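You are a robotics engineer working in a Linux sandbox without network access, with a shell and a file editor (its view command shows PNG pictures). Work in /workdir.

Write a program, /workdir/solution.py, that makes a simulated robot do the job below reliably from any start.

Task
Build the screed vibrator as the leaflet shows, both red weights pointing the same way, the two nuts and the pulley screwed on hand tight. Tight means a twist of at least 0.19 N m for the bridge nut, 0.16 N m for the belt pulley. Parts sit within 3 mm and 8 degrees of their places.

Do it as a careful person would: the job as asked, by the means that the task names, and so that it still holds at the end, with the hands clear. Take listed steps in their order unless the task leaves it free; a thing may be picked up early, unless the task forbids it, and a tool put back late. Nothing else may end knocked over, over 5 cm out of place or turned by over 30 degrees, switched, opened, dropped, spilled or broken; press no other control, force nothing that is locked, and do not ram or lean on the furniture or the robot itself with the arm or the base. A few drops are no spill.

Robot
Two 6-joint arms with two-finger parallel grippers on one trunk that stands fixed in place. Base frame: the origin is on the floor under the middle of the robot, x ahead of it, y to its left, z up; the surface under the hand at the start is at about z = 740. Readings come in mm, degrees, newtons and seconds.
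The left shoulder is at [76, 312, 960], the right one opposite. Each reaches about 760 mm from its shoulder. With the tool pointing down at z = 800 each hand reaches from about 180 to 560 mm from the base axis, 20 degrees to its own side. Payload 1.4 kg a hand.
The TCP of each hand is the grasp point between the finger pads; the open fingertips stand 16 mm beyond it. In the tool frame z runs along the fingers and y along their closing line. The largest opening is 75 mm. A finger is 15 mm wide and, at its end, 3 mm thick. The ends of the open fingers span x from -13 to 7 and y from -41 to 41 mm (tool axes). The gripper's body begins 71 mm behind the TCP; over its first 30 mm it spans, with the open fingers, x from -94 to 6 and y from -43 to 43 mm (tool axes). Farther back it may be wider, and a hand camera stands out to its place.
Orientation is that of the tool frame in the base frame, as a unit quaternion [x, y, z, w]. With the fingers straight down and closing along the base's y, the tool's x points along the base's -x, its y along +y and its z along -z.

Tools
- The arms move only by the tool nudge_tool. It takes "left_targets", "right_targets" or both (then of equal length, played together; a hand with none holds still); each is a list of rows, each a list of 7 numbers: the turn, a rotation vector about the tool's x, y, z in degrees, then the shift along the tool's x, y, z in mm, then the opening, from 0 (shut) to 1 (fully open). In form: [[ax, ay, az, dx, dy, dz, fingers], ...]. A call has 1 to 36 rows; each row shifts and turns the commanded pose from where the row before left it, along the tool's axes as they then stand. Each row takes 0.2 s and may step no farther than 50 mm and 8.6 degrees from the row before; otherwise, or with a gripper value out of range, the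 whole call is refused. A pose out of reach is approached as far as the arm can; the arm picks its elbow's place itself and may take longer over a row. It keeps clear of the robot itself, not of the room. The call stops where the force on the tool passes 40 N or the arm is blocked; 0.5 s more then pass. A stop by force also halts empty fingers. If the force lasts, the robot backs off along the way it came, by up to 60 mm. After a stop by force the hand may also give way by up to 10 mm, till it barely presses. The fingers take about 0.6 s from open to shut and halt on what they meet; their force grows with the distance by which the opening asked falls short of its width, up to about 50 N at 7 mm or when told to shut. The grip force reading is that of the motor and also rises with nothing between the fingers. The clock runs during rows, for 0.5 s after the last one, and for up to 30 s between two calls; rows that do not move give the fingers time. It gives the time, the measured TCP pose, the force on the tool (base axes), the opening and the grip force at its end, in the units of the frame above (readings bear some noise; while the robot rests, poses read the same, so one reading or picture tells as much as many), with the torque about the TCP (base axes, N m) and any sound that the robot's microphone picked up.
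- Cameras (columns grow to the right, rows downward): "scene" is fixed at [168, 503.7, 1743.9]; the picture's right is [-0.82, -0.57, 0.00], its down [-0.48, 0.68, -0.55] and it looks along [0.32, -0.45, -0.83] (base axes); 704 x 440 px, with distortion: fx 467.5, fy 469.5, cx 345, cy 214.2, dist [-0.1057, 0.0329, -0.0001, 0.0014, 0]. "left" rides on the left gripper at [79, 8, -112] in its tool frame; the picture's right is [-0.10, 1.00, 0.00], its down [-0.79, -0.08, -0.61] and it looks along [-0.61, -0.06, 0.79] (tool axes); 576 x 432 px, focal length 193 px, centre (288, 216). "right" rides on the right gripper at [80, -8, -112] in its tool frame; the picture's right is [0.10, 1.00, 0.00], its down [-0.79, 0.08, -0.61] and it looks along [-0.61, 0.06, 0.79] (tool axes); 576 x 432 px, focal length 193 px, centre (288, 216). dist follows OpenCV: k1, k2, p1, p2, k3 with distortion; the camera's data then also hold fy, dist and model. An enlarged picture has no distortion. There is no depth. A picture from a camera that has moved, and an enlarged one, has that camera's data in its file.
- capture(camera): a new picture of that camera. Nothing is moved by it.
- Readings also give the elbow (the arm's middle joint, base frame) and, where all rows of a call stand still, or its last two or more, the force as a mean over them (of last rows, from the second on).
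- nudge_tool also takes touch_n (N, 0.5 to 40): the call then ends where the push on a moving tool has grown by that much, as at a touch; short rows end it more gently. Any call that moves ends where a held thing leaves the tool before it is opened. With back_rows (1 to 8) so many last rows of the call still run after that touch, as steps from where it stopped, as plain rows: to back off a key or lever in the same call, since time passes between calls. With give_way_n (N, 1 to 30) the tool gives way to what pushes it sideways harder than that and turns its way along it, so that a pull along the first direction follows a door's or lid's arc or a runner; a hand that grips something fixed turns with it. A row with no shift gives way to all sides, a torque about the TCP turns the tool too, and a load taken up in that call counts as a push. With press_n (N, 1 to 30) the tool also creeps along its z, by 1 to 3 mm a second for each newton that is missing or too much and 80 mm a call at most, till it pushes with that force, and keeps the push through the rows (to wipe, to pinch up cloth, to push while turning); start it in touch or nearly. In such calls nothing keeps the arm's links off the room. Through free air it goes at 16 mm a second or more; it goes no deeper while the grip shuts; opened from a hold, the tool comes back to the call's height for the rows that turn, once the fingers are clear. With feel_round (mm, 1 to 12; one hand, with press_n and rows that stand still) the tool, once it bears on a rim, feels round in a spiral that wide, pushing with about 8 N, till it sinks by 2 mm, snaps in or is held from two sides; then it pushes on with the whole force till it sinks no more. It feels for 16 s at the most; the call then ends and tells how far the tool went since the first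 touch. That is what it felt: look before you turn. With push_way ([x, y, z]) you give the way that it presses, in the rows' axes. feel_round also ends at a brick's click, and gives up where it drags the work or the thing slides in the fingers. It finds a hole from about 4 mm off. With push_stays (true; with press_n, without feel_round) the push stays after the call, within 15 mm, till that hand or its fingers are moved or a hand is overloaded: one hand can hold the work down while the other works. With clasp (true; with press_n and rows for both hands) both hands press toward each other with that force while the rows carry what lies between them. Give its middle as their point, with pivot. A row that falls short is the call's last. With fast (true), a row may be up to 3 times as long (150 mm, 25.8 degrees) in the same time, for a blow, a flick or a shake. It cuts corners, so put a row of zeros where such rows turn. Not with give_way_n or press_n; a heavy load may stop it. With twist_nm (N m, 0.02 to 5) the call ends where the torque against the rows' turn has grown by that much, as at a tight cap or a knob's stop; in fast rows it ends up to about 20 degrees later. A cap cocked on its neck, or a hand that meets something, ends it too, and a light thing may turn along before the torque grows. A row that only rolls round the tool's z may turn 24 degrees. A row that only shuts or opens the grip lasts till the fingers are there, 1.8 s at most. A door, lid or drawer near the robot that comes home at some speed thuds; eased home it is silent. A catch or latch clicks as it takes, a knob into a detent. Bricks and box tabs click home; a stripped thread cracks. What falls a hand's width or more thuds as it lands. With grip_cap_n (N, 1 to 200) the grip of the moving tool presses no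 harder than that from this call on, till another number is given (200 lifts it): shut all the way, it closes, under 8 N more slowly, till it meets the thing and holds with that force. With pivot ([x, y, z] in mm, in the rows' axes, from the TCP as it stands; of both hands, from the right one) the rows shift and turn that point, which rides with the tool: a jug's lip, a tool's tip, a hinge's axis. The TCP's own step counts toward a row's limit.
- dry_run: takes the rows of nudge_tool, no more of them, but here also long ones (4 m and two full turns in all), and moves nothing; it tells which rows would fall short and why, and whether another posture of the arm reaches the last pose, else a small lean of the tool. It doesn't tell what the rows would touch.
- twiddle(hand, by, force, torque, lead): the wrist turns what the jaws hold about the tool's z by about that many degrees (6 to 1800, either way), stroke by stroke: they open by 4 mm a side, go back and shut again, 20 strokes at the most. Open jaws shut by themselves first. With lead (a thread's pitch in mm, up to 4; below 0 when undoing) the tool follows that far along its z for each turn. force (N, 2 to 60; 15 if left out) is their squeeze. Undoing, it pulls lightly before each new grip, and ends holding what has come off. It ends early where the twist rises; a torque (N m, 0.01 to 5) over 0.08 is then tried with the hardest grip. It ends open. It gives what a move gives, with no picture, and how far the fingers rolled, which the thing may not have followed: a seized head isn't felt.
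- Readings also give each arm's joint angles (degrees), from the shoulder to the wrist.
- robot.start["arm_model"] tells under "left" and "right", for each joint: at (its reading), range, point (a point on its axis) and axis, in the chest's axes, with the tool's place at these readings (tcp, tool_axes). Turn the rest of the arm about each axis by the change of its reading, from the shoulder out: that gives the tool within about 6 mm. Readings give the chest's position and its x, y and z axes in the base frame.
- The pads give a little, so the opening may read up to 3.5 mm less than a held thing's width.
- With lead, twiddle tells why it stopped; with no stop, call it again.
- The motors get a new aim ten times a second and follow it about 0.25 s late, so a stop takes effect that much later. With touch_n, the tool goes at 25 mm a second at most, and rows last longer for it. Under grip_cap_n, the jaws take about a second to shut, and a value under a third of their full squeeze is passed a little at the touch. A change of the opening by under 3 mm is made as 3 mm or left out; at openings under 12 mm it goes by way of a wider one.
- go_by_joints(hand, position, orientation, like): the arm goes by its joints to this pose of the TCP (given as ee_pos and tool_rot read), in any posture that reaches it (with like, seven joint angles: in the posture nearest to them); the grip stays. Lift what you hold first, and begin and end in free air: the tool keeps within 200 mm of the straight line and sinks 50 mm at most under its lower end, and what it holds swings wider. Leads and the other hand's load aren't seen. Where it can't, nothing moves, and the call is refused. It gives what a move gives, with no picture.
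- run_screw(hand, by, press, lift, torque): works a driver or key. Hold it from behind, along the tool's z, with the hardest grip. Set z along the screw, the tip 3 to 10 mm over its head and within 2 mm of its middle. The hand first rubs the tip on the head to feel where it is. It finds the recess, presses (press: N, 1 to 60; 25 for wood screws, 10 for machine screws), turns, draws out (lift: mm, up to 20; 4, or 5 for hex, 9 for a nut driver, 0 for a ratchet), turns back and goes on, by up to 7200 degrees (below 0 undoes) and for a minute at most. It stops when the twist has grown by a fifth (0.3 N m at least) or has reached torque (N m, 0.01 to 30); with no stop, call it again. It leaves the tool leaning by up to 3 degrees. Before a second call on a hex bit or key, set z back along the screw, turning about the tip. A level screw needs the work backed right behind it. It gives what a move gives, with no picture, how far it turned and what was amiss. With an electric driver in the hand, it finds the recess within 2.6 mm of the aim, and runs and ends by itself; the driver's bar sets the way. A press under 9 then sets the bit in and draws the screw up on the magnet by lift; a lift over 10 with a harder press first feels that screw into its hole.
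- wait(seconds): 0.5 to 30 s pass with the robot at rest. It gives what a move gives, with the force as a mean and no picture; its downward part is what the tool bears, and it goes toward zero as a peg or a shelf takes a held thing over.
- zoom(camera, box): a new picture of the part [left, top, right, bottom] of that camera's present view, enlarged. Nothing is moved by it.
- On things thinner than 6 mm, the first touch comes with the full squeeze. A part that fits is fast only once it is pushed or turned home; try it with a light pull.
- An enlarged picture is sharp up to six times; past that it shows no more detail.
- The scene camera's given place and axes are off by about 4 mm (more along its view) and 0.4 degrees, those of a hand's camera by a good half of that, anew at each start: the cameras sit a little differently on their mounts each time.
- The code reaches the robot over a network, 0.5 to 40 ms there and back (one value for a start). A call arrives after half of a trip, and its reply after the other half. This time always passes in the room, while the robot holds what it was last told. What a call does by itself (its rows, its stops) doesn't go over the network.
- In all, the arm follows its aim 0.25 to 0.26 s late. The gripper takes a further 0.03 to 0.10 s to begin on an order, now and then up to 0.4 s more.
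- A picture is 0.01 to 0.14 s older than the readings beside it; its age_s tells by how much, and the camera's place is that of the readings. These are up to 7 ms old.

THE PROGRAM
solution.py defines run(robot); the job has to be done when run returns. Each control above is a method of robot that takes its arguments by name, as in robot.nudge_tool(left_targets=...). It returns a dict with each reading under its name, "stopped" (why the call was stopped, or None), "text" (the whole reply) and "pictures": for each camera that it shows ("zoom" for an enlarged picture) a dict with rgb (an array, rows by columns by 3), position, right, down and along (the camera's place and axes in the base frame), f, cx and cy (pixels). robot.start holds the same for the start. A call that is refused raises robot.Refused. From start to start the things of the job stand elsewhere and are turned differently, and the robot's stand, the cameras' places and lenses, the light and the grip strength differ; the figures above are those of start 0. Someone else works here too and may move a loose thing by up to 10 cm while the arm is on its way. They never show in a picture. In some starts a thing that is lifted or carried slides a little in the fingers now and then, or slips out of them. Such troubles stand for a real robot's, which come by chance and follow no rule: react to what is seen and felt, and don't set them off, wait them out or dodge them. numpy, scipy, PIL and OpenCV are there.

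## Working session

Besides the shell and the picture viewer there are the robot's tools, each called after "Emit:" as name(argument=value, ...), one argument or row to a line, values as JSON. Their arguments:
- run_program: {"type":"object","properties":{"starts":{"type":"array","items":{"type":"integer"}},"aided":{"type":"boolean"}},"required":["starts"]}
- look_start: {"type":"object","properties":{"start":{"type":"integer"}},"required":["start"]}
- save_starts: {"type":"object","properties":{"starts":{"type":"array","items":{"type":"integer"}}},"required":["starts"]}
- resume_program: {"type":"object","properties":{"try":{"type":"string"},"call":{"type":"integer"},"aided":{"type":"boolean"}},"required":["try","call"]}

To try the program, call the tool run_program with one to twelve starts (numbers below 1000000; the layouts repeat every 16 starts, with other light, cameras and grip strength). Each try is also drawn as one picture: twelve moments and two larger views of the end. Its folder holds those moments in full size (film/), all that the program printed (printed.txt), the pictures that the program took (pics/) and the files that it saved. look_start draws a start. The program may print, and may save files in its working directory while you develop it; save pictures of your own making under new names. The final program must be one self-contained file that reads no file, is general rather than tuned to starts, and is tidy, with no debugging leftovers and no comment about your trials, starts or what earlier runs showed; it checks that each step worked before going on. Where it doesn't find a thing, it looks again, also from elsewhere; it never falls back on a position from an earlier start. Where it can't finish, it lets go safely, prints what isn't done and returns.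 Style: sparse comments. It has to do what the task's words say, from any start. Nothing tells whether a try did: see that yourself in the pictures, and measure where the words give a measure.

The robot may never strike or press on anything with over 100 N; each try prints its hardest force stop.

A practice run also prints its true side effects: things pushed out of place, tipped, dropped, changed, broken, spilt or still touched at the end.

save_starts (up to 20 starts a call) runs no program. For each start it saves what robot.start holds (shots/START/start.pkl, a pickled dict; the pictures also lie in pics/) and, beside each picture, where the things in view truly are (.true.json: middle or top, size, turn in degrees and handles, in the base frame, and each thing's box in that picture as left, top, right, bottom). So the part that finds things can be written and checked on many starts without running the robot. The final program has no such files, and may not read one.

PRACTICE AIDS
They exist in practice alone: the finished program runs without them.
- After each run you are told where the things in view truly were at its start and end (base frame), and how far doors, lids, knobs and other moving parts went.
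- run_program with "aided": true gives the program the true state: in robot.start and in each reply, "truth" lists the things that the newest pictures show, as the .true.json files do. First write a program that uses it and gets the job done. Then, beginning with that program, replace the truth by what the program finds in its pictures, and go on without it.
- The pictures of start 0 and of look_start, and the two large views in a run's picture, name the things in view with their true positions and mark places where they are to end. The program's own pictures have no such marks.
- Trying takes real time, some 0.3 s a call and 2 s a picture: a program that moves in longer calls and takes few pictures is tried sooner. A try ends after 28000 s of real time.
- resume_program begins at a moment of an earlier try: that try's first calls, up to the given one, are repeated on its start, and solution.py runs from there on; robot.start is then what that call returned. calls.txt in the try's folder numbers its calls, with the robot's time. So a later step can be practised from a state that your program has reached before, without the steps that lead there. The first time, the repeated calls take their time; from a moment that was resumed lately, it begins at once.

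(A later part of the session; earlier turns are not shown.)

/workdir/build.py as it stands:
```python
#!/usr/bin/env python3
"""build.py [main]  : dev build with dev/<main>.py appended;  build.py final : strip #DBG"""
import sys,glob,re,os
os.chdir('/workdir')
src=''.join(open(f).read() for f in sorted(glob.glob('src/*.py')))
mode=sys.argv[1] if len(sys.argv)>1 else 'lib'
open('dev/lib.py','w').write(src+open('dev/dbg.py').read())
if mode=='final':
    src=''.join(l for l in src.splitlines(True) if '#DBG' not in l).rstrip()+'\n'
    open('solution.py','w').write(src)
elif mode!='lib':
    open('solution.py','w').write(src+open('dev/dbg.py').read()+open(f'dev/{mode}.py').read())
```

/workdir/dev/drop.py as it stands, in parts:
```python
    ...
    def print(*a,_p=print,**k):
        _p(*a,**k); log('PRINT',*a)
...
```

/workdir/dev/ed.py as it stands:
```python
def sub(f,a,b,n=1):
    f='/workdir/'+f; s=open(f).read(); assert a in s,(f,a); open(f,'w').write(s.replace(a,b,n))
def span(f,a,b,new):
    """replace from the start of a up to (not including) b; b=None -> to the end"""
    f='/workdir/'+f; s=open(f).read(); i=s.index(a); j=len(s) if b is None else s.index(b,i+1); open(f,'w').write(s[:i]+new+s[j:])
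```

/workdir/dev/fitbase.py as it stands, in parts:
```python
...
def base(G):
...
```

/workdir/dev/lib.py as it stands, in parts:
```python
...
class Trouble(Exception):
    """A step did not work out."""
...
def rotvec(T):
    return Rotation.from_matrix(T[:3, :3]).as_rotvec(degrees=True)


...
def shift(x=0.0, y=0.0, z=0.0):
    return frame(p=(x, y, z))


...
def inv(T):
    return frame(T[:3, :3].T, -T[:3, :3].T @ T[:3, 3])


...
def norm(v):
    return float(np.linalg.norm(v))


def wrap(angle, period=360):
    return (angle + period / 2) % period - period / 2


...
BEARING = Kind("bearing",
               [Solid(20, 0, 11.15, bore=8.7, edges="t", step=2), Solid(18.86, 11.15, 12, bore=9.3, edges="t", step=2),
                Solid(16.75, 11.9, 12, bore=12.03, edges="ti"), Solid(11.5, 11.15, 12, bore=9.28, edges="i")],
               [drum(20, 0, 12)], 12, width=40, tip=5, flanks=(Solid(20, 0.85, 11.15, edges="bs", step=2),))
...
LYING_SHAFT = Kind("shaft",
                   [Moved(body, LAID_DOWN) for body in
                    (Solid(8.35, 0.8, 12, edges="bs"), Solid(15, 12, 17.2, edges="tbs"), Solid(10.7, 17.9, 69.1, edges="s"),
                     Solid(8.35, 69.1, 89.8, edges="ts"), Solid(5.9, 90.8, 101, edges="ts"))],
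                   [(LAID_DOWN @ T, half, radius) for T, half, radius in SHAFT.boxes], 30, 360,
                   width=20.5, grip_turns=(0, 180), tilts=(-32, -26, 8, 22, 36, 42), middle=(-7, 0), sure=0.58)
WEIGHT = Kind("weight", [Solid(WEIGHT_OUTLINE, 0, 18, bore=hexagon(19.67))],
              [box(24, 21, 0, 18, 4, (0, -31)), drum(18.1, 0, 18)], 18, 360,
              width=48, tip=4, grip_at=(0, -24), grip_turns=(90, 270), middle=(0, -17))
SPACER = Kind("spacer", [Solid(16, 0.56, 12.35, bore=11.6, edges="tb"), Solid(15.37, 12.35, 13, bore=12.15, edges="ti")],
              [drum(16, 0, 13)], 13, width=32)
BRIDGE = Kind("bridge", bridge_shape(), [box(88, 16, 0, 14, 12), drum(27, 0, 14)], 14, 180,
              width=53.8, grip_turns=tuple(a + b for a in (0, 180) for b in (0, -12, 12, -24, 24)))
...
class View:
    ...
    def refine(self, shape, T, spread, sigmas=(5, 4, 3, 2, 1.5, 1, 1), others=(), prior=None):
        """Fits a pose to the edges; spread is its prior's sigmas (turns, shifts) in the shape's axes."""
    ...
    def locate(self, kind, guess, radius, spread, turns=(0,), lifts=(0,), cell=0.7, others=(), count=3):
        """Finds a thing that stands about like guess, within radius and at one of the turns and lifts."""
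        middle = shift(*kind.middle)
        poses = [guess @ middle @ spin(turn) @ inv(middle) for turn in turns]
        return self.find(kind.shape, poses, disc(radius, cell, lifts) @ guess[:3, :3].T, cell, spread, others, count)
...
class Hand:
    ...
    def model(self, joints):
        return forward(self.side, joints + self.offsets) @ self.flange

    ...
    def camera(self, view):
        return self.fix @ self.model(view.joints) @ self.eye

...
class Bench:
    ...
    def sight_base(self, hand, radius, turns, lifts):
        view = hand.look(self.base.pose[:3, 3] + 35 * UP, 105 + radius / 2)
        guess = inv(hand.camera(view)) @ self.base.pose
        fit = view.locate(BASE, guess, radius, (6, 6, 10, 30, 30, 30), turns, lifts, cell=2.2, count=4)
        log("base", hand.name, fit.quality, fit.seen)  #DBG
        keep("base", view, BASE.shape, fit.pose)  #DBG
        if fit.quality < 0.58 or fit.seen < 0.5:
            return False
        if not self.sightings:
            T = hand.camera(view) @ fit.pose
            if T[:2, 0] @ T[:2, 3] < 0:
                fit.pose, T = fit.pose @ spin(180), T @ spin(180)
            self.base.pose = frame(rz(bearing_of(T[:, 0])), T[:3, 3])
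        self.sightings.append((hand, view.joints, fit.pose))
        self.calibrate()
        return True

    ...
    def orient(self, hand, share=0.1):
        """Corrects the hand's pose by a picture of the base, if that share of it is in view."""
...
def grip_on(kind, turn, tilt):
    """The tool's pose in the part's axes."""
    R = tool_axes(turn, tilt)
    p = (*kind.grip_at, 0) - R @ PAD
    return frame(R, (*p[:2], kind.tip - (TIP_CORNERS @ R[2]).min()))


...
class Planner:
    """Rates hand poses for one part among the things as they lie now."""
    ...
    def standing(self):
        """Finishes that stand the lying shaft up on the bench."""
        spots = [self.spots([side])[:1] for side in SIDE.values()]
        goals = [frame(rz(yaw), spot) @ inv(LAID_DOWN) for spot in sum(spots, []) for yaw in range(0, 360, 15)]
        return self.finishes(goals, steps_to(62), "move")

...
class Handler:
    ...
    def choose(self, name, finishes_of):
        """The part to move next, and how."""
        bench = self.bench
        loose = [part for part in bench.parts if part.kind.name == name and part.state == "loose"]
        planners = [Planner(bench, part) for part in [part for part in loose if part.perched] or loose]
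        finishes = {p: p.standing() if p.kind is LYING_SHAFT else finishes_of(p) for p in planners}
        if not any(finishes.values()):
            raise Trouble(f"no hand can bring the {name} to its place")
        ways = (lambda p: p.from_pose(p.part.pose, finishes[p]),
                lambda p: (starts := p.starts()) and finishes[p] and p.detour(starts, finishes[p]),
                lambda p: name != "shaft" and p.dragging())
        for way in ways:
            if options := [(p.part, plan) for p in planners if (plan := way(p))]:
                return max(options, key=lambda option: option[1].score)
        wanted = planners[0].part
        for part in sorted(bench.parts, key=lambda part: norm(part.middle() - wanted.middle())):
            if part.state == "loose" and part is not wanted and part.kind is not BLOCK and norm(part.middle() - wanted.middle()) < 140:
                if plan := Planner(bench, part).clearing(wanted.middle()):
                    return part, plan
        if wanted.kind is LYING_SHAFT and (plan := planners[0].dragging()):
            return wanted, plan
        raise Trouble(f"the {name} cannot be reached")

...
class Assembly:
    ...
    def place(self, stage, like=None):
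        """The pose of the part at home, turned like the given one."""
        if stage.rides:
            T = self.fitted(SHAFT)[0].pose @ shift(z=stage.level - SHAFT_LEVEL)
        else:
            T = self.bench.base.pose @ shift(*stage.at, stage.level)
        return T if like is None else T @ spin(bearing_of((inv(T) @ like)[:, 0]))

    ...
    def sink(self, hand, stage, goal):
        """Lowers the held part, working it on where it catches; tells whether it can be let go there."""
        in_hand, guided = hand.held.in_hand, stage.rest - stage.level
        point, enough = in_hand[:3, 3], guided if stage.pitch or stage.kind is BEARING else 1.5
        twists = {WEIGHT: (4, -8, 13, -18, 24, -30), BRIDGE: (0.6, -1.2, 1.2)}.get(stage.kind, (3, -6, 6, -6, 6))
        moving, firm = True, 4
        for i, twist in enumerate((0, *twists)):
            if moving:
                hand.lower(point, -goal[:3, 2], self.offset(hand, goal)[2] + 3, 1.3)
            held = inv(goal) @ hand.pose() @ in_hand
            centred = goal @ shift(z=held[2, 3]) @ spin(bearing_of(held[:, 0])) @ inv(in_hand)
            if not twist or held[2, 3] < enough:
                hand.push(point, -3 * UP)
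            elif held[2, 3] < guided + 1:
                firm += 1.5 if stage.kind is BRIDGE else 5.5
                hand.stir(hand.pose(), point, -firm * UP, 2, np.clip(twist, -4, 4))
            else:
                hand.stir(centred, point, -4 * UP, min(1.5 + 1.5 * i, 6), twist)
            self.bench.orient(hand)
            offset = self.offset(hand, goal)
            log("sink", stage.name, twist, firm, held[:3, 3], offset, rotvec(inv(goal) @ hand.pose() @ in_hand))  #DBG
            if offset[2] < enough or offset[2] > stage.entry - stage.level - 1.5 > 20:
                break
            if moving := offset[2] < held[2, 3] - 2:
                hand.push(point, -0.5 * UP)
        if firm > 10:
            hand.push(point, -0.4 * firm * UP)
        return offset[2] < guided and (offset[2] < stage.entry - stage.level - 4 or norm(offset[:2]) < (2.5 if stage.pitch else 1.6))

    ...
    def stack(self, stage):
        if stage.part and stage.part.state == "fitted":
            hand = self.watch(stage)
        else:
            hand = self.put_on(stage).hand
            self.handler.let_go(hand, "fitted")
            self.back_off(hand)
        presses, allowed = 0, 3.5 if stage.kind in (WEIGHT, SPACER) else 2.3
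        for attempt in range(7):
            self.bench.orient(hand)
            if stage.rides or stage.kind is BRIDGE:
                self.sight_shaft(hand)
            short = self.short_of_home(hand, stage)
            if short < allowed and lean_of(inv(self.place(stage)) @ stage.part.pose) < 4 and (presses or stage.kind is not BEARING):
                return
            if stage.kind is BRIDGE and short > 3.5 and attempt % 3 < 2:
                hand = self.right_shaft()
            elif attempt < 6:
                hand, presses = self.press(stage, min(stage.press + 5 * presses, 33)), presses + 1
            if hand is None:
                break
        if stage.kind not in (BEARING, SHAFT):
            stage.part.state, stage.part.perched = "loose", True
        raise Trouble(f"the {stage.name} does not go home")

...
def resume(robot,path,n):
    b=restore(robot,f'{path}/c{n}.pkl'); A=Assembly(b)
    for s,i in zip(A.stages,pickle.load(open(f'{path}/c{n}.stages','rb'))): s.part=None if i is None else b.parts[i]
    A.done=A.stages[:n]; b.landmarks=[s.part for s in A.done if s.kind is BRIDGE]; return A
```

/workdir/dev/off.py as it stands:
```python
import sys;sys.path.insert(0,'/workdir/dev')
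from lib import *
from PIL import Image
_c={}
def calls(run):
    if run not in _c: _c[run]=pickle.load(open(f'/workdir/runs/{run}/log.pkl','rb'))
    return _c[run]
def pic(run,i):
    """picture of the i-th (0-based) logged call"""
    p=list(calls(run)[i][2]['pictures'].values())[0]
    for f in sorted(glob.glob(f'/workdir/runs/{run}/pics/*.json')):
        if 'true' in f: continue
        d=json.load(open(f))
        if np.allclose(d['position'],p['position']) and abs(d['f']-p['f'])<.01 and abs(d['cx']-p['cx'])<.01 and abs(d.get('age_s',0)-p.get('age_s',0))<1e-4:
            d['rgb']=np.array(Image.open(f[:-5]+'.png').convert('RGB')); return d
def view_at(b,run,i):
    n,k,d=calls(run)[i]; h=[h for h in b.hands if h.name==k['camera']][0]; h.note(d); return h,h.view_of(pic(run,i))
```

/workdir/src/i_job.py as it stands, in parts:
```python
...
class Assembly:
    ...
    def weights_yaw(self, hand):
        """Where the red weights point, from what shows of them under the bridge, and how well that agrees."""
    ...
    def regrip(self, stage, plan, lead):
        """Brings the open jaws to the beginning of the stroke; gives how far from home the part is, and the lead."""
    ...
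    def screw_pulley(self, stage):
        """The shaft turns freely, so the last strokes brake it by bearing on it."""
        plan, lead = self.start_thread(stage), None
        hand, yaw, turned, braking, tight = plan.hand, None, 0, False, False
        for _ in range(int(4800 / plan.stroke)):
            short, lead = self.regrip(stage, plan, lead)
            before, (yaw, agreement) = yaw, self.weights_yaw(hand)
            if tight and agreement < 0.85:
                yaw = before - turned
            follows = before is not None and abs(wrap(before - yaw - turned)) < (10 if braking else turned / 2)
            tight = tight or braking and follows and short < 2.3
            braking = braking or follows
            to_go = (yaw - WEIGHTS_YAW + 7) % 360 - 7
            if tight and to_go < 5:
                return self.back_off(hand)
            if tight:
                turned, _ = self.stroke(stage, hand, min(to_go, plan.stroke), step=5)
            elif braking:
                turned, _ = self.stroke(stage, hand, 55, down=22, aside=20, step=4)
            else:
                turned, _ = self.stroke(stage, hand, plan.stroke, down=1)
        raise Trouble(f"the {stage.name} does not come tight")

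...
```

```bash
cd /workdir && cp -r src src_053 && cat > /tmp/e6.py <<'E'
import sys; sys.path.insert(0,'/workdir/dev')
from ed import *
sub('i_job',"""        point, enough = in_hand[:3, 3], guided if stage.pitch or stage.kind is BEARING else 1.5
""","""        point, enough = in_hand[:3, 3], guided if stage.pitch or stage.kind is BEARING else 6 if stage.rides else 1.5
""")
sub('i_job',"firm += 1.5 if stage.kind is BRIDGE else 5.5","firm = min(firm + (1.5 if stage.kind is BRIDGE else 5.5), stage.press + 6)")
sub('i_job',"""(presses or stage.kind is not BEARING):
                return
""","""(presses or stage.kind is not BEARING):
                if stage.rides:
                    stage.part.pose = self.place(stage, stage.part.pose)
                return
""")
sub('h_skills',"""        planners = [Planner(bench, part) for part in [part for part in loose if part.perched] or loose]
        finishes = {p: p.standing() if p.kind is LYING_SHAFT else finishes_of(p) for p in planners}
        if not any(finishes.values()):
            raise Trouble(f"no hand can bring the {name} to its place")
""","""        for slack in (0, 1.5):
            planners = [Planner(bench, part, slack) for part in [part for part in loose if part.perched] or loose]
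            finishes = {p: p.standing() if p.kind is LYING_SHAFT else finishes_of(p) for p in planners}
            if any(finishes.values()):
                break
        else:
            raise Trouble(f"no hand can bring the {name} to its place")
""")
sub('e_bench',"""        guess = inv(hand.camera(view)) @ self.base.pose
        fit = view.refine(fixture.shape, guess, spread, others=others)
        if fit.quality < 0.65:
            wider = view.locate(fixture, guess, 15, spread, (-2, 0, 2), (-5, 0, 5), 1.5, others)
            fit = wider if wider.quality > fit.quality + 0.03 else fit
""","""        guess, unfixed = (inv(fix @ hand.model(view.joints) @ hand.eye) @ self.base.pose for fix in (hand.fix, np.eye(4)))
        fit = view.refine(fixture.shape, guess, spread, others=others)
        for start in (guess, unfixed)[:1 + (norm((guess - unfixed)[:3, 3]) > 4)]:
            if fit.quality < 0.65:
                wider = view.locate(fixture, start, 15, spread, (-2, 0, 2), (-5, 0, 5), 1.5, others)
                fit = wider if wider.quality > fit.quality + 0.03 else fit
""")
E
cat dev/ed.py; python3 /tmp/e6.py; python3 build.py lib; cd dev; cat > t31.py <<'E'
from off import *
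run='053_start72'
A=resume(None,f'/workdir/runs/{run}',2); b=A.bench
A3=resume(None,f'/workdir/runs/{run}',3)
h=b.hands[0]; h.fix=np.eye(4)
w=[p for p in b.parts if p.kind is WEIGHT][0]; w.state='held'; 
for i in (321,324,327,330,333,337,341,347,352,356):
    if i<345: h.held=w; w.in_hand=shift(z=0)@inv(grip_on(WEIGHT,90,29))
    else: h.held=None
    hh,v=view_at(b,run,i)
    h.look=lambda *a,v=v:v
    print(i,b.orient(h),h.fix[:3,3],rotvec(h.fix))
st=A3.stages[2]; st.part.pose=A3.place(st,st.part.pose)
print(len(A3.finishes(A3.stages[3],Planner(A3.bench,[p for p in A3.bench.parts if p.kind is SPACER][0]))))
E
python3 t31.py
```

```text
def sub(f,a,b,n=1):
    f='/workdir/'+f; s=open(f).read(); assert a in s,(f,a); open(f,'w').write(s.replace(a,b,n))
def span(f,a,b,new):
    """replace from the start of a up to (not including) b; b=None -> to the end"""
    f='/workdir/'+f; s=open(f).read(); i=s.index(a); j=len(s) if b is None else s.index(b,i+1); open(f,'w').write(s[:i]+new+s[j:])
[0 0s] orient 0.83 0.57 [ 0.16  0.94 -0.74] [0.04 0.04 0.03]
321 True [ 0.32 -1.15  0.39] [-0.04 -0.04 -0.03]
[0 0s] orient 0.84 0.56 [-2.46 -0.75 -1.36] [ 0.14  0.34 -0.21]
324 True [ 7.08 -4.19 -1.3 ] [-0.18 -0.37  0.18]
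[0 0s] orient 0.83 0.55 [-1.94  2.71 -1.55] [ 0.26  0.53 -0.01]
327 True [ 15.72 -10.49  -4.43] [-0.45 -0.89  0.18]
[0 0s] orient 0.83 0.55 [-2.42  0.34 -1.88] [ 0.19  0.27 -0.01]
330 True [ 21.59 -13.49  -4.89] [-0.65 -1.16  0.19]
[0 1s] orient 0.83 0.54 [-2.43  3.79 -5.82] [ 0.5   0.73 -0.03]
333 True [ 33.26 -24.28  -5.21] [-1.17 -1.88  0.23]
[0 1s] orient 0.81 0.53 [-2.33 -0.48 -2.37] [ 0.22  0.23 -0.02]
337 True [ 38.52 -26.95  -4.7 ] [-1.39 -2.1   0.24]
[0 1s] orient 0.46 0.53 [15.93 -2.16  7.88] [ 0.16 -0.39  1.77]
341 False [ 38.52 -26.95  -4.7 ] [-1.39 -2.1   0.24]
[0 1s] orient 0.37 0.86 [16.45 -2.2   6.15] [-0.1  -1.05  1.1 ]
347 False [ 38.52 -26.95  -4.7 ] [-1.39 -2.1   0.24]
[0 1s] orient 0.45 0.87 [15.19 -3.87 10.18] [ 0.13 -2.88  1.18]
352 False [ 38.52 -26.95  -4.7 ] [-1.39 -2.1   0.24]
[0 2s] orient 0.37 0.87 [16.33 -2.16  6.57] [-0.08 -1.25  1.1 ]
356 False [ 38.52 -26.95  -4.7 ] [-1.39 -2.1   0.24]
324Traceback (most recent call last):
  File "/tmp/e6.py", line 3, in <module>
    sub('i_job',"""        point, enough = in_hand[:3, 3], guided if stage.pitch or stage.kind is BEARING else 1.5
    ~~~^^^^^^^^^^^^^^^^^^^^^^^^^^^^^^^^^^^^^^^^^^^^^^^^^^^^^^^^^^^^^^^^^^^^^^^^^^^^^^^^^^^^^^^^^^^^^^^^^^^^^^^^^^^
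    ""","""        point, enough = in_hand[:3, 3], guided if stage.pitch or stage.kind is BEARING else 6 if stage.rides else 1.5
    ^^^^^^^^^^^^^^^^^^^^^^^^^^^^^^^^^^^^^^^^^^^^^^^^^^^^^^^^^^^^^^^^^^^^^^^^^^^^^^^^^^^^^^^^^^^^^^^^^^^^^^^^^^^^^^^^^^^^^^^^^^^^
    """)
    ^^^^
  File "/workdir/dev/ed.py", line 2, in sub
    f='/workdir/'+f; s=open(f).read(); assert a in s,(f,a); open(f,'w').write(s.replace(a,b,n))
                       ~~~~^^^
FileNotFoundError: [Errno 2] No such file or directory: '/workdir/i_job'
```

```bash
cd /workdir && sed -i -E "s/sub\('([a-z]_[a-z]+)'/sub('src\/\1.py'/" /tmp/e6.py && python3 /tmp/e6.py && python3 build.py lib && cd dev && python3 t31.py | tail -12
```

```text
333 True [ 33.26 -24.28  -5.21] [-1.17 -1.88  0.23]
[0 1s] orient 0.81 0.53 [-2.33 -0.48 -2.37] [ 0.22  0.23 -0.02]
337 True [ 38.52 -26.95  -4.7 ] [-1.39 -2.1   0.24]
[0 1s] orient 0.81 0.53 [11.73 -5.31 13.86] [-1.33 -2.17  0.29]
341 True [-1.13 -0.87  0.59] [-0.02  0.04 -0.05]
[0 1s] orient 0.71 0.89 [ 0.22 -0.23  0.76] [-0.04 -0.1   0.02]
347 True [-2.56  0.06  0.71] [ 0.02  0.14 -0.07]
[0 1s] orient 0.71 0.89 [ 0.23  0.1  -0.14] [ 0.02 -0.01  0.03]
352 True [-2.94  0.06  0.95] [ 0.    0.15 -0.1 ]
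[0 1s] orient 0.72 0.89 [ 0.12  0.39 -0.05] [ 0.01 -0.01  0.02]
356 True [-3.17 -0.29  1.08] [-0.01  0.16 -0.13]
324
```

```bash
cd /workdir && grep -E "PRINT|stroke|stopped|gauge (first|second)" runs/053_start81/log.txt | cut -c1-170 | sed -n 1,200p | awk 'NR>8' | head -110
```

```text
[912 1648s] stroke first nut 120 119.91 False torque 0.06 [-4.9 -1.4  0.3] 22.9
[918 1657s] gauge first nut 0.91 1.0 [ 0.01  0.12 11.3 ] [-0.02  0.06 -0.09]
[926 1667s] gauge first nut 0.92 1.0 [-0.01  0.14 11.21] [-0.05  0.08  0.07]
[928 1676s] stroke first nut 120.07 119.46 False torque 0.07 [-5.9 -2.2  0.3] 22.9
[934 1685s] gauge first nut 0.91 1.0 [-0.03 -0.   10.61] [-0.04 -0.04 -0.36]
[936 1694s] stroke first nut 120.83 120.26 False torque 0.07 [-1.6 -1.2 -0.1] 22.9
[942 1703s] gauge first nut 0.91 1.0 [0.4  0.44 9.57] [ 0.29 -0.18  0.15]
[944 1715s] stroke first nut 120.22 119.63 False torque 0.14 [-7.1 -3.5  1.1] 22.9
[955 1730s] gauge first nut 0.9 1.0 [-0.43  0.11  8.99] [-0.11  0.27 -1.07]
[957 1740s] stroke first nut 120.69 120.46 False torque 0.03 [-4.9 -2.3  0.7] 22.9
[963 1748s] gauge first nut 0.9 1.0 [ 0.09 -0.34  8.4 ] [-0.2  -0.07  1.24]
[965 1757s] stroke first nut 119.45 119.11 False torque 0.2 [-13.5  -5.6   0.8] 22.7
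[972 1767s] gauge first nut 0.88 1.0 [-0.06 -0.43  8.24] [-0.04  0.02 -0.65]
[976 1780s] stroke first nut 121.04 120.83 False torque 0.03 [-5.  -1.7 -1. ] 23.0
[982 1789s] gauge first nut 0.89 1.0 [-0.42  0.1   7.11] [-0.07  0.27  0.26]
[984 1797s] stroke first nut 119.97 119.73 False torque 0.06 [-5.7 -1.7  0.1] 22.9
[990 1806s] gauge first nut 0.89 1.0 [-0.48  0.43  7.  ] [ 0.17  0.07 -0.23]
[992 1814s] stroke first nut 120.18 119.8 False torque 0.05 [-4.7 -0.9  0.9] 22.9
[999 1824s] gauge first nut 0.9 1.0 [ 0.11 -0.07  5.94] [0.13 0.05 0.04]
[1001 1834s] stroke first nut 120.46 119.92 False torque 0.11 [-4.1 -1.1  0.7] 22.9
[1008 1846s] gauge first nut 0.9 1.0 [0.01 0.14 5.35] [-0.07  0.07 -1.19]
[1010 1854s] stroke first nut 120.17 119.83 False torque 0.16 [-12.1  -4.1  -0.4] 22.7
[1016 1862s] gauge first nut 0.89 1.0 [-0.08 -0.03  4.58] [-0.01 -0.12  0.75]
[1020 1873s] stroke first nut 119.53 119.25 False torque 0.07 [-5.2 -3.  -0.3] 22.9
[1026 1882s] gauge first nut 0.88 1.0 [ 0.11 -0.08  3.91] [ 0.15  0.01 -0.78]
[1028 1892s] stroke first nut 120.98 120.52 False torque 0.06 [-4.5 -2.9 -0.6] 22.9
[1034 1901s] gauge first nut 0.87 1.0 [0.02 0.13 3.26] [-0.08  0.08  0.83]
[1036 1910s] stroke first nut 119.47 118.82 False torque 0.02 [12.7  4.   1.9] 22.9
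[1042 1919s] gauge first nut 0.85 1.0 [ 0.03 -0.39  2.36] [-0.23 -0.1  -1.17]
[1046 1933s] stroke first nut 121.28 121.08 False torque 0.02 [-4.7 -2.4  0. ] 23.0
[1052 1944s] gauge first nut 0.89 1.0 [ 0.4  -0.89  2.18] [-0.01  0.2   0.62]
[1056 1967s] stroke first nut 119.65 118.97 False torque 0.08 [-3.3 -2.3 -0.2] 23.0
[1062 1975s] gauge first nut 0.89 1.0 [0.04 0.76 1.15] [-0.12  0.09 -0.38]
[1064 2001s] stroke first nut 120.78 119.87 False torque 0.05 [-2.7 -1.8  0.1] 22.9
[1070 2011s] gauge first nut 0.85 1.0 [-1.08  0.38  0.99] [ 0.37 -0.22 -0.82]
[1074 2037s] stroke first nut 120.92 120.28 False torque 0.12 [-3.4 -1.  -0.3] 22.9
[1080 2047s] gauge first nut 0.89 1.0 [ 0.52 -0.49 -0.08] [0.19 0.22 0.64]
[1085 2057s] stroke first nut 119.48 5.81 True torque 0.4 [ 5.5 -0.1  1.8] 23.2
[1098 2077s] gauge first nut 0.91 1.0 [ 0.49 -0.45 -0.06] [ 0.07  0.19 -0.2 ]
[1101 2084s] stroke first nut 114.24 1.76 True torque 0.34 [ 5.6 -0.2  2.3] 23.0
[1105 2092s] PRINT c8 1105
[1204 2245s] stroke second nut 60 58.9 False torque 0.07 [2.6 0.7 3.5] 22.9
[1210 2253s] gauge second nut 0.97 1.0 [ 0.93  0.2  11.72] [-0.15 -0.18  0.09]
[1217 2261s] gauge second nut 1.0 1.0 [ 0.03  0.12 11.29] [-0.1   0.    0.05]
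[1219 2267s] stroke second nut 61.36 59.7 False torque 0.06 [-1.8 -1.2 -0.2] 22.9
[1236 2289s] gauge second nut 0.99 1.0 [-0.43 -0.44 10.62] [-0.16 -0.04  0.02]
[1240 2297s] stroke second nut 61.45 60.62 False torque 0.1 [-1.8 -2.4 -0.3] 23.0
[1246 2304s] gauge second nut 1.0 1.0 [-0.14 -0.05 10.64] [ 0.06 -0.13 -0.05]
[1248 2310s] stroke second nut 60.92 59.59 False torque 0.08 [-1.5 -1.5  0.1] 22.9
[1255 2320s] gauge second nut 0.96 1.0 [ 0.44 -0.05 10.14] [ 0.18 -0.16  0.53]
[1259 2327s] stroke second nut 61.56 60.52 False torque 0.16 [-6.6 -3.6  0.3] 22.9
[1265 2335s] gauge second nut 0.99 1.0 [-0.04 -0.45 10.16] [0.02 0.12 0.09]
[1269 2341s] stroke second nut 61.17 59.74 False torque 0.09 [-2.9 -2.2  1.3] 22.9
[1276 2352s] gauge second nut 0.99 1.0 [-0.07  0.36  9.54] [0.05 0.13 0.  ]
[1278 2357s] stroke second nut 61.33 60.17 False torque 0.11 [-1.9 -1.6  0.6] 22.9
[1284 2364s] gauge second nut 0.97 1.0 [-0.92  0.06  8.94] [-0.16  0.22  0.26]
[1288 2370s] stroke second nut 61.55 60.23 False torque 0.09 [-2.1 -2.1  1.3] 22.9
[1294 2379s] gauge second nut 1.0 1.0 [-0.4  -0.45  8.8 ] [-0.16  0.02 -0.11]
[1296 2385s] stroke second nut 61.76 60.41 False torque 0.08 [-1.9 -1.2  0.8] 22.9
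[1302 2392s] gauge second nut 0.99 1.0 [-0.52  0.42  8.89] [ 0.18 -0.06  0.13]
[1304 2399s] stroke second nut 60.94 59.72 False torque 0.06 [-2.2 -1.7 -0.1] 22.9
[1310 2407s] gauge second nut 0.99 1.0 [ 0.42 -0.14  8.17] [ 0.22 -0.08 -0.03]
[1312 2412s] stroke second nut 61.28 60.09 False torque 0.07 [-2.9 -1.6 -0.2] 22.9
[1319 2421s] gauge second nut 0.97 1.0 [-0.03 -0.46  8.15] [-0.   0.1 -0.3]
[1323 2427s] stroke second nut 61.1 60.03 False torque 0.06 [-8.2 -4.7  0.1] 22.9
[1329 2435s] gauge second nut 0.99 1.0 [-0.05  0.37  7.59] [0.07 0.15 0.52]
[1331 2441s] stroke second nut 61.35 59.96 False torque 0.07 [-2.8 -2.1 -0.5] 22.9
[1337 2448s] gauge second nut 0.99 1.0 [-0.42  0.11  7.11] [-0.16  0.08  0.03]
[1341 2455s] stroke second nut 61.23 59.69 False torque 0.07 [-1.7 -0.7 -0.4] 22.9
[1347 2464s] gauge second nut 0.96 1.0 [0.03 0.46 7.19] [-0.01 -0.12 -0.4 ]
[1351 2470s] stroke second nut 61.63 60.14 False torque 0.1 [-1.4 -2.5  0.1] 22.9
[1357 2477s] gauge second nut 0.99 1.0 [-0.48  0.44  6.91] [ 0.16 -0.05  0.69]
[1359 2482s] stroke second nut 61.4 59.97 False torque 0.08 [-4.1 -0.9 -0.6] 22.9
[1365 2494s] gauge second nut 0.88 1.0 [ 0.94 -0.13  5.92] [ 0.11 -0.14 -1.32]
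[1367 2499s] stroke second nut 61.87 60.72 False torque 0.05 [-3.6 -1.7 -0.6] 22.9
[1373 2507s] gauge second nut 0.96 1.0 [0.43 0.44 5.83] [0.24 0.04 1.32]
[1375 2514s] stroke second nut 60.46 59.37 False torque 0.06 [-1.5 -1.8 -0.6] 23.0
[1381 2522s] gauge second nut 0.98 1.0 [ 0.29 -0.13  5.85] [-0.03  0.13 -0.19]
[1383 2528s] stroke second nut 61.56 59.97 False torque 0.08 [-1.2 -1.   0.4] 22.9
[1390 2536s] gauge second nut 0.96 1.0 [-0.42  0.12  5.26] [-0.17  0.2  -0.1 ]
[1394 2544s] stroke second nut 61.68 60.7 False torque 0.09 [-1.8 -1.7 -0.7] 22.7
[1400 2552s] gauge second nut 0.97 1.0 [0.02 0.47 5.2 ] [-0.02 -0.17  0.22]
[1402 2558s] stroke second nut 60.8 59.94 False torque 0.07 [-2.8 -2.7 -0.8] 22.7
[1408 2567s] gauge second nut 0.92 1.0 [-0.45  0.48  5.09] [ 0.03 -0.1  -0.1 ]
[1412 2574s] stroke second nut 61.29 60.1 False torque 0.05 [-4.5 -3.6 -0.3] 23.0
[1418 2585s] gauge second nut 0.97 1.0 [-0.52 -0.19  4.63] [ 0.08 -0.04  0.02]
[1420 2591s] stroke second nut 60.9 59.41 False torque 0.07 [-7.6 -5.1 -0.5] 22.9
[1427 2599s] gauge second nut 0.94 1.0 [-0.37 -0.98  4.59] [ 0.09  0.14 -0.09]
[1429 2604s] stroke second nut 61.64 60.34 False torque 0.08 [-7.8 -4.8  0.1] 22.9
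[1436 2613s] gauge second nut 0.91 1.0 [ 0.46 -0.46  4.1 ] [-0.01  0.14  0.63]
[1438 2618s] stroke second nut 61.29 59.8 False torque 0.09 [-1.2 -1.2 -0.5] 22.9
[1445 2626s] gauge second nut 0.92 1.0 [0.03 0.09 3.59] [-0.22  0.22 -0.13]
[1447 2632s] stroke second nut 61.88 60.62 False torque 0.06 [-1.6 -1.5  1. ] 22.9
[1453 2640s] gauge second nut 0.87 1.0 [0.05 0.47 3.37] [-0.17 -0.09  0.21]
[1455 2645s] stroke second nut 61.58 60.24 False torque 0.02 [7.3 4.  0.5] 22.7
[1462 2653s] gauge second nut 0.84 1.0 [-0.14 -0.04  2.75] [ 0.04 -0.25  0.45]
[1467 2664s] stroke second nut 61.12 59.82 False torque 0.04 [-3.4 -2.7 -1. ] 22.9
[1473 2673s] gauge second nut 0.85 1.0 [-0.95 -0.24  2.89] [ 0.13  0.03 -0.69]
[1475 2679s] stroke second nut 62.0 61.08 False torque 0.04 [4.1 3.1 1.3] 23.0
[1482 2689s] gauge second nut 0.86 1.0 [-0.09 -0.45  2.33] [0.16 0.13 0.86]
[1486 2698s] stroke second nut 60.13 59.09 False torque 0.06 [-1.4 -0.9  0.3] 22.9
[1492 2706s] gauge second nut 0.85 1.0 [ 0.47 -0.48  2.14] [-0.09  0.21 -0.5 ]
[1494 2716s] stroke second nut 61.72 60.23 False torque 0.09 [-1.6 -1.8 -1. ] 22.9
[1506 2732s] gauge second nut 0.92 1.0 [0.05 0.07 1.65] [-0.29  0.26 -0.08]
[1508 2742s] stroke second nut 61.16 59.96 False torque 0.06 [-3.8 -2.1 -0.7] 22.9
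[1517 2754s] gauge second nut 0.92 1.0 [0.4  0.98 1.59] [-0.02 -0.18 -0.02]
[1519 2763s] stroke second nut 61.13 59.5 False torque 0.1 [8.2 3.8 0.3] 22.9
[1525 2771s] gauge second nut 0.92 1.0 [-0.45  0.49  1.1 ] [ 0.09 -0.24  0.65]
[1527 2782s] stroke second nut 61.82 60.31 False torque 0.05 [-1.9 -0.9 -0.1] 22.9
[1533 2791s] gauge second nut 0.91 1.0 [-0.96 -0.2   0.93] [ 0.13 -0.01 -0.56]
```

```bash
cd /workdir && for s in 73 74 75 76 77 78 79 80 81 82 83; do echo "== $s"; grep -E "stroke .* nut .*True" runs/053_start$s/log.txt | awk '{printf "%s:%s/%s ", $4,$7,$10}'; echo; grep -E "stroke pulley|weights|gauge pulley" runs/053_start$s/log.txt | tail -18 | awk '/stroke/{printf "S(%s,%s,T%s) ",$5,$6,$9} /weights/{printf "w%s ",$4}'; echo; done
```

```text
== 73
first:6.35/0.35 first:2.4/0.21 second:10.77/0.43 second:2.24/0.33 
S(120,119.32,T0.11) w252 S(120,119.22,T0.12) w132 S(55,52.99,T0.35) w99 S(55,52.85,T0.38) w48 S(120,119.42,T0.09) w297 S(27,26.16,T0.08) w270 
== 74
first:5.51/0.39 first:2.21/0.21 second:10.65/0.33 second:2.45/0.28 
S(120,118.33,T0.05) w87 S(120,118.73,T0.09) w87 S(120,118.33,T0.1) w339 S(55,52.47,T0.32) w309 S(55,6.26,T0.0) w303 S(33,32.17,T0.09) w273 
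== 75
first:5.91/0.39 first:1.33/0.32 second:9.1/0.45 second:1.6/0.29 
S(120,119.4,T0.07) w258 S(120,119.29,T0.13) w141 S(55,51.96,T0.07) w105 S(55,50.94,T0.49) w54 S(120,119.75,T0.21) w297 S(27,26.12,T0.08) w270 
== 76
first:10.83/0.37 first:2.0/0.26 second:10.28/0.5 second:3.12/0.27 
S(120,118.59,T0.01) w264 S(120,118.94,T0.14) w147 S(55,52.54,T0.27) w108 S(55,52.53,T0.38) w60 S(120,118.39,T0.16) w312 S(42,40.52,T0.14) w273 
== 77
first:10.22/0.3 first:2.58/0.32 second:8.63/0.37 second:2.41/0.27 
S(120,118.81,T0.16) w270 S(120,118.15,T0.11) w153 S(55,52.89,T0.27) w117 S(55,52.32,T0.3) w69 S(120,118.37,T0.11) w318 S(48,46.14,T0.08) w270 
== 78
first:10.08/0.32 first:2.82/0.34 second:7.4/0.38 second:2.16/0.36 
S(120,119.14,T0.06) w270 S(120,119.04,T0.33) w156 S(55,53.08,T0.36) w123 S(55,53.14,T0.44) w69 S(120,118.94,T0.06) w312 S(42,40.15,T0.15) w273 
== 79
first:9.49/0.32 first:2.17/0.27 second:8.43/0.4 second:2.4/0.25 
S(120,118.47,T0.06) w267 S(120,117.86,T0.06) w153 S(55,51.13,T0.39) w123 S(55,52.03,T0.37) w72 S(120,118.45,T0.15) w315 S(45,43.47,T0.1) w270 
== 80
first:10.85/0.38 first:2.93/0.31 second:9.18/0.4 second:1.93/0.29 
S(120,119.1,T0.23) w261 S(120,118.46,T0.07) w147 S(55,52.62,T0.25) w114 S(55,52.57,T0.29) w63 S(120,118.7,T0.12) w306 S(36,34.21,T0.11) w270 
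== 81
first:5.81/0.4 first:1.76/0.34 second:12.11/0.28 second:1.74/0.47 
S(120,119.02,T0.09) w264 S(120,119.01,T0.16) w150 S(55,52.69,T0.4) w111 S(55,52.61,T0.51) w60 S(120,119.15,T0.12) w312 S(42,40.38,T0.06) w270 
== 82
first:10.26/0.43 first:2.47/0.29 second:11.87/0.68 second:3.5/0.45 
S(120,118.71,T0.07) w273 S(120,118.31,T0.13) w162 S(55,52.35,T0.27) w126 S(55,52.46,T0.29) w75 S(120,118.32,T0.08) w318 S(48,45.8,T0.12) w270 
== 83
first:12.19/0.37 first:2.52/0.51 second:9.7/0.32 second:3.68/0.55 
S(120,118.33,T0.13) w261 S(120,118.6,T0.11) w144 S(55,52.57,T0.33) w111 S(55,52.58,T0.33) w60 S(120,118.76,T0.12) w309 S(39,37.51,T0.11) w273 
```

```bash
cd /workdir && cat > /tmp/e7.py <<'E'
import sys; sys.path.insert(0,'/workdir/dev')
from ed import *
span('src/i_job.py',"        hand, yaw, turned, braking, tight = plan.hand","            to_go = ","""        hand, yaw, turned, braked, braking, tight = plan.hand, None, 0, 0, False, False
        for _ in range(int(4800 / plan.stroke)):
            short, lead = self.regrip(stage, plan, lead)
            before, (yaw, agreement) = yaw, self.weights_yaw(hand)
            if tight and agreement < 0.85:
                yaw = before - turned
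            lag = np.inf if before is None else abs(wrap(before - yaw - turned))
            follows = lag < (10 if braking else turned / 2)
            if braking:
                braked += max(0, turned - lag)
            tight = tight or follows and braked > 25 and short < 2.3
            braking = braking or follows
""")
E
python3 /tmp/e7.py && python3 build.py full && sed -n '/def screw_pulley/,/def search_place/p' src/i_job.py
```

```text
    def screw_pulley(self, stage):
        """The shaft turns freely, so the last strokes brake it by bearing on it."""
        plan, lead = self.start_thread(stage), None
        hand, yaw, turned, braked, braking, tight = plan.hand, None, 0, 0, False, False
        for _ in range(int(4800 / plan.stroke)):
            short, lead = self.regrip(stage, plan, lead)
            before, (yaw, agreement) = yaw, self.weights_yaw(hand)
            if tight and agreement < 0.85:
                yaw = before - turned
            lag = np.inf if before is None else abs(wrap(before - yaw - turned))
            follows = lag < (10 if braking else turned / 2)
            if braking:
                braked += max(0, turned - lag)
            tight = tight or follows and braked > 25 and short < 2.3
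            braking = braking or follows
            to_go = (yaw - WEIGHTS_YAW + 7) % 360 - 7
            if tight and to_go < 5:
                return self.back_off(hand)
            if tight:
                turned, _ = self.stroke(stage, hand, min(to_go, plan.stroke), step=5)
            elif braking:
                turned, _ = self.stroke(stage, hand, 55, down=22, aside=20, step=4)
            else:
                turned, _ = self.stroke(stage, hand, plan.stroke, down=1)
        raise Trouble(f"the {stage.name} does not come tight")

    def search_place(self, stage, part):
```

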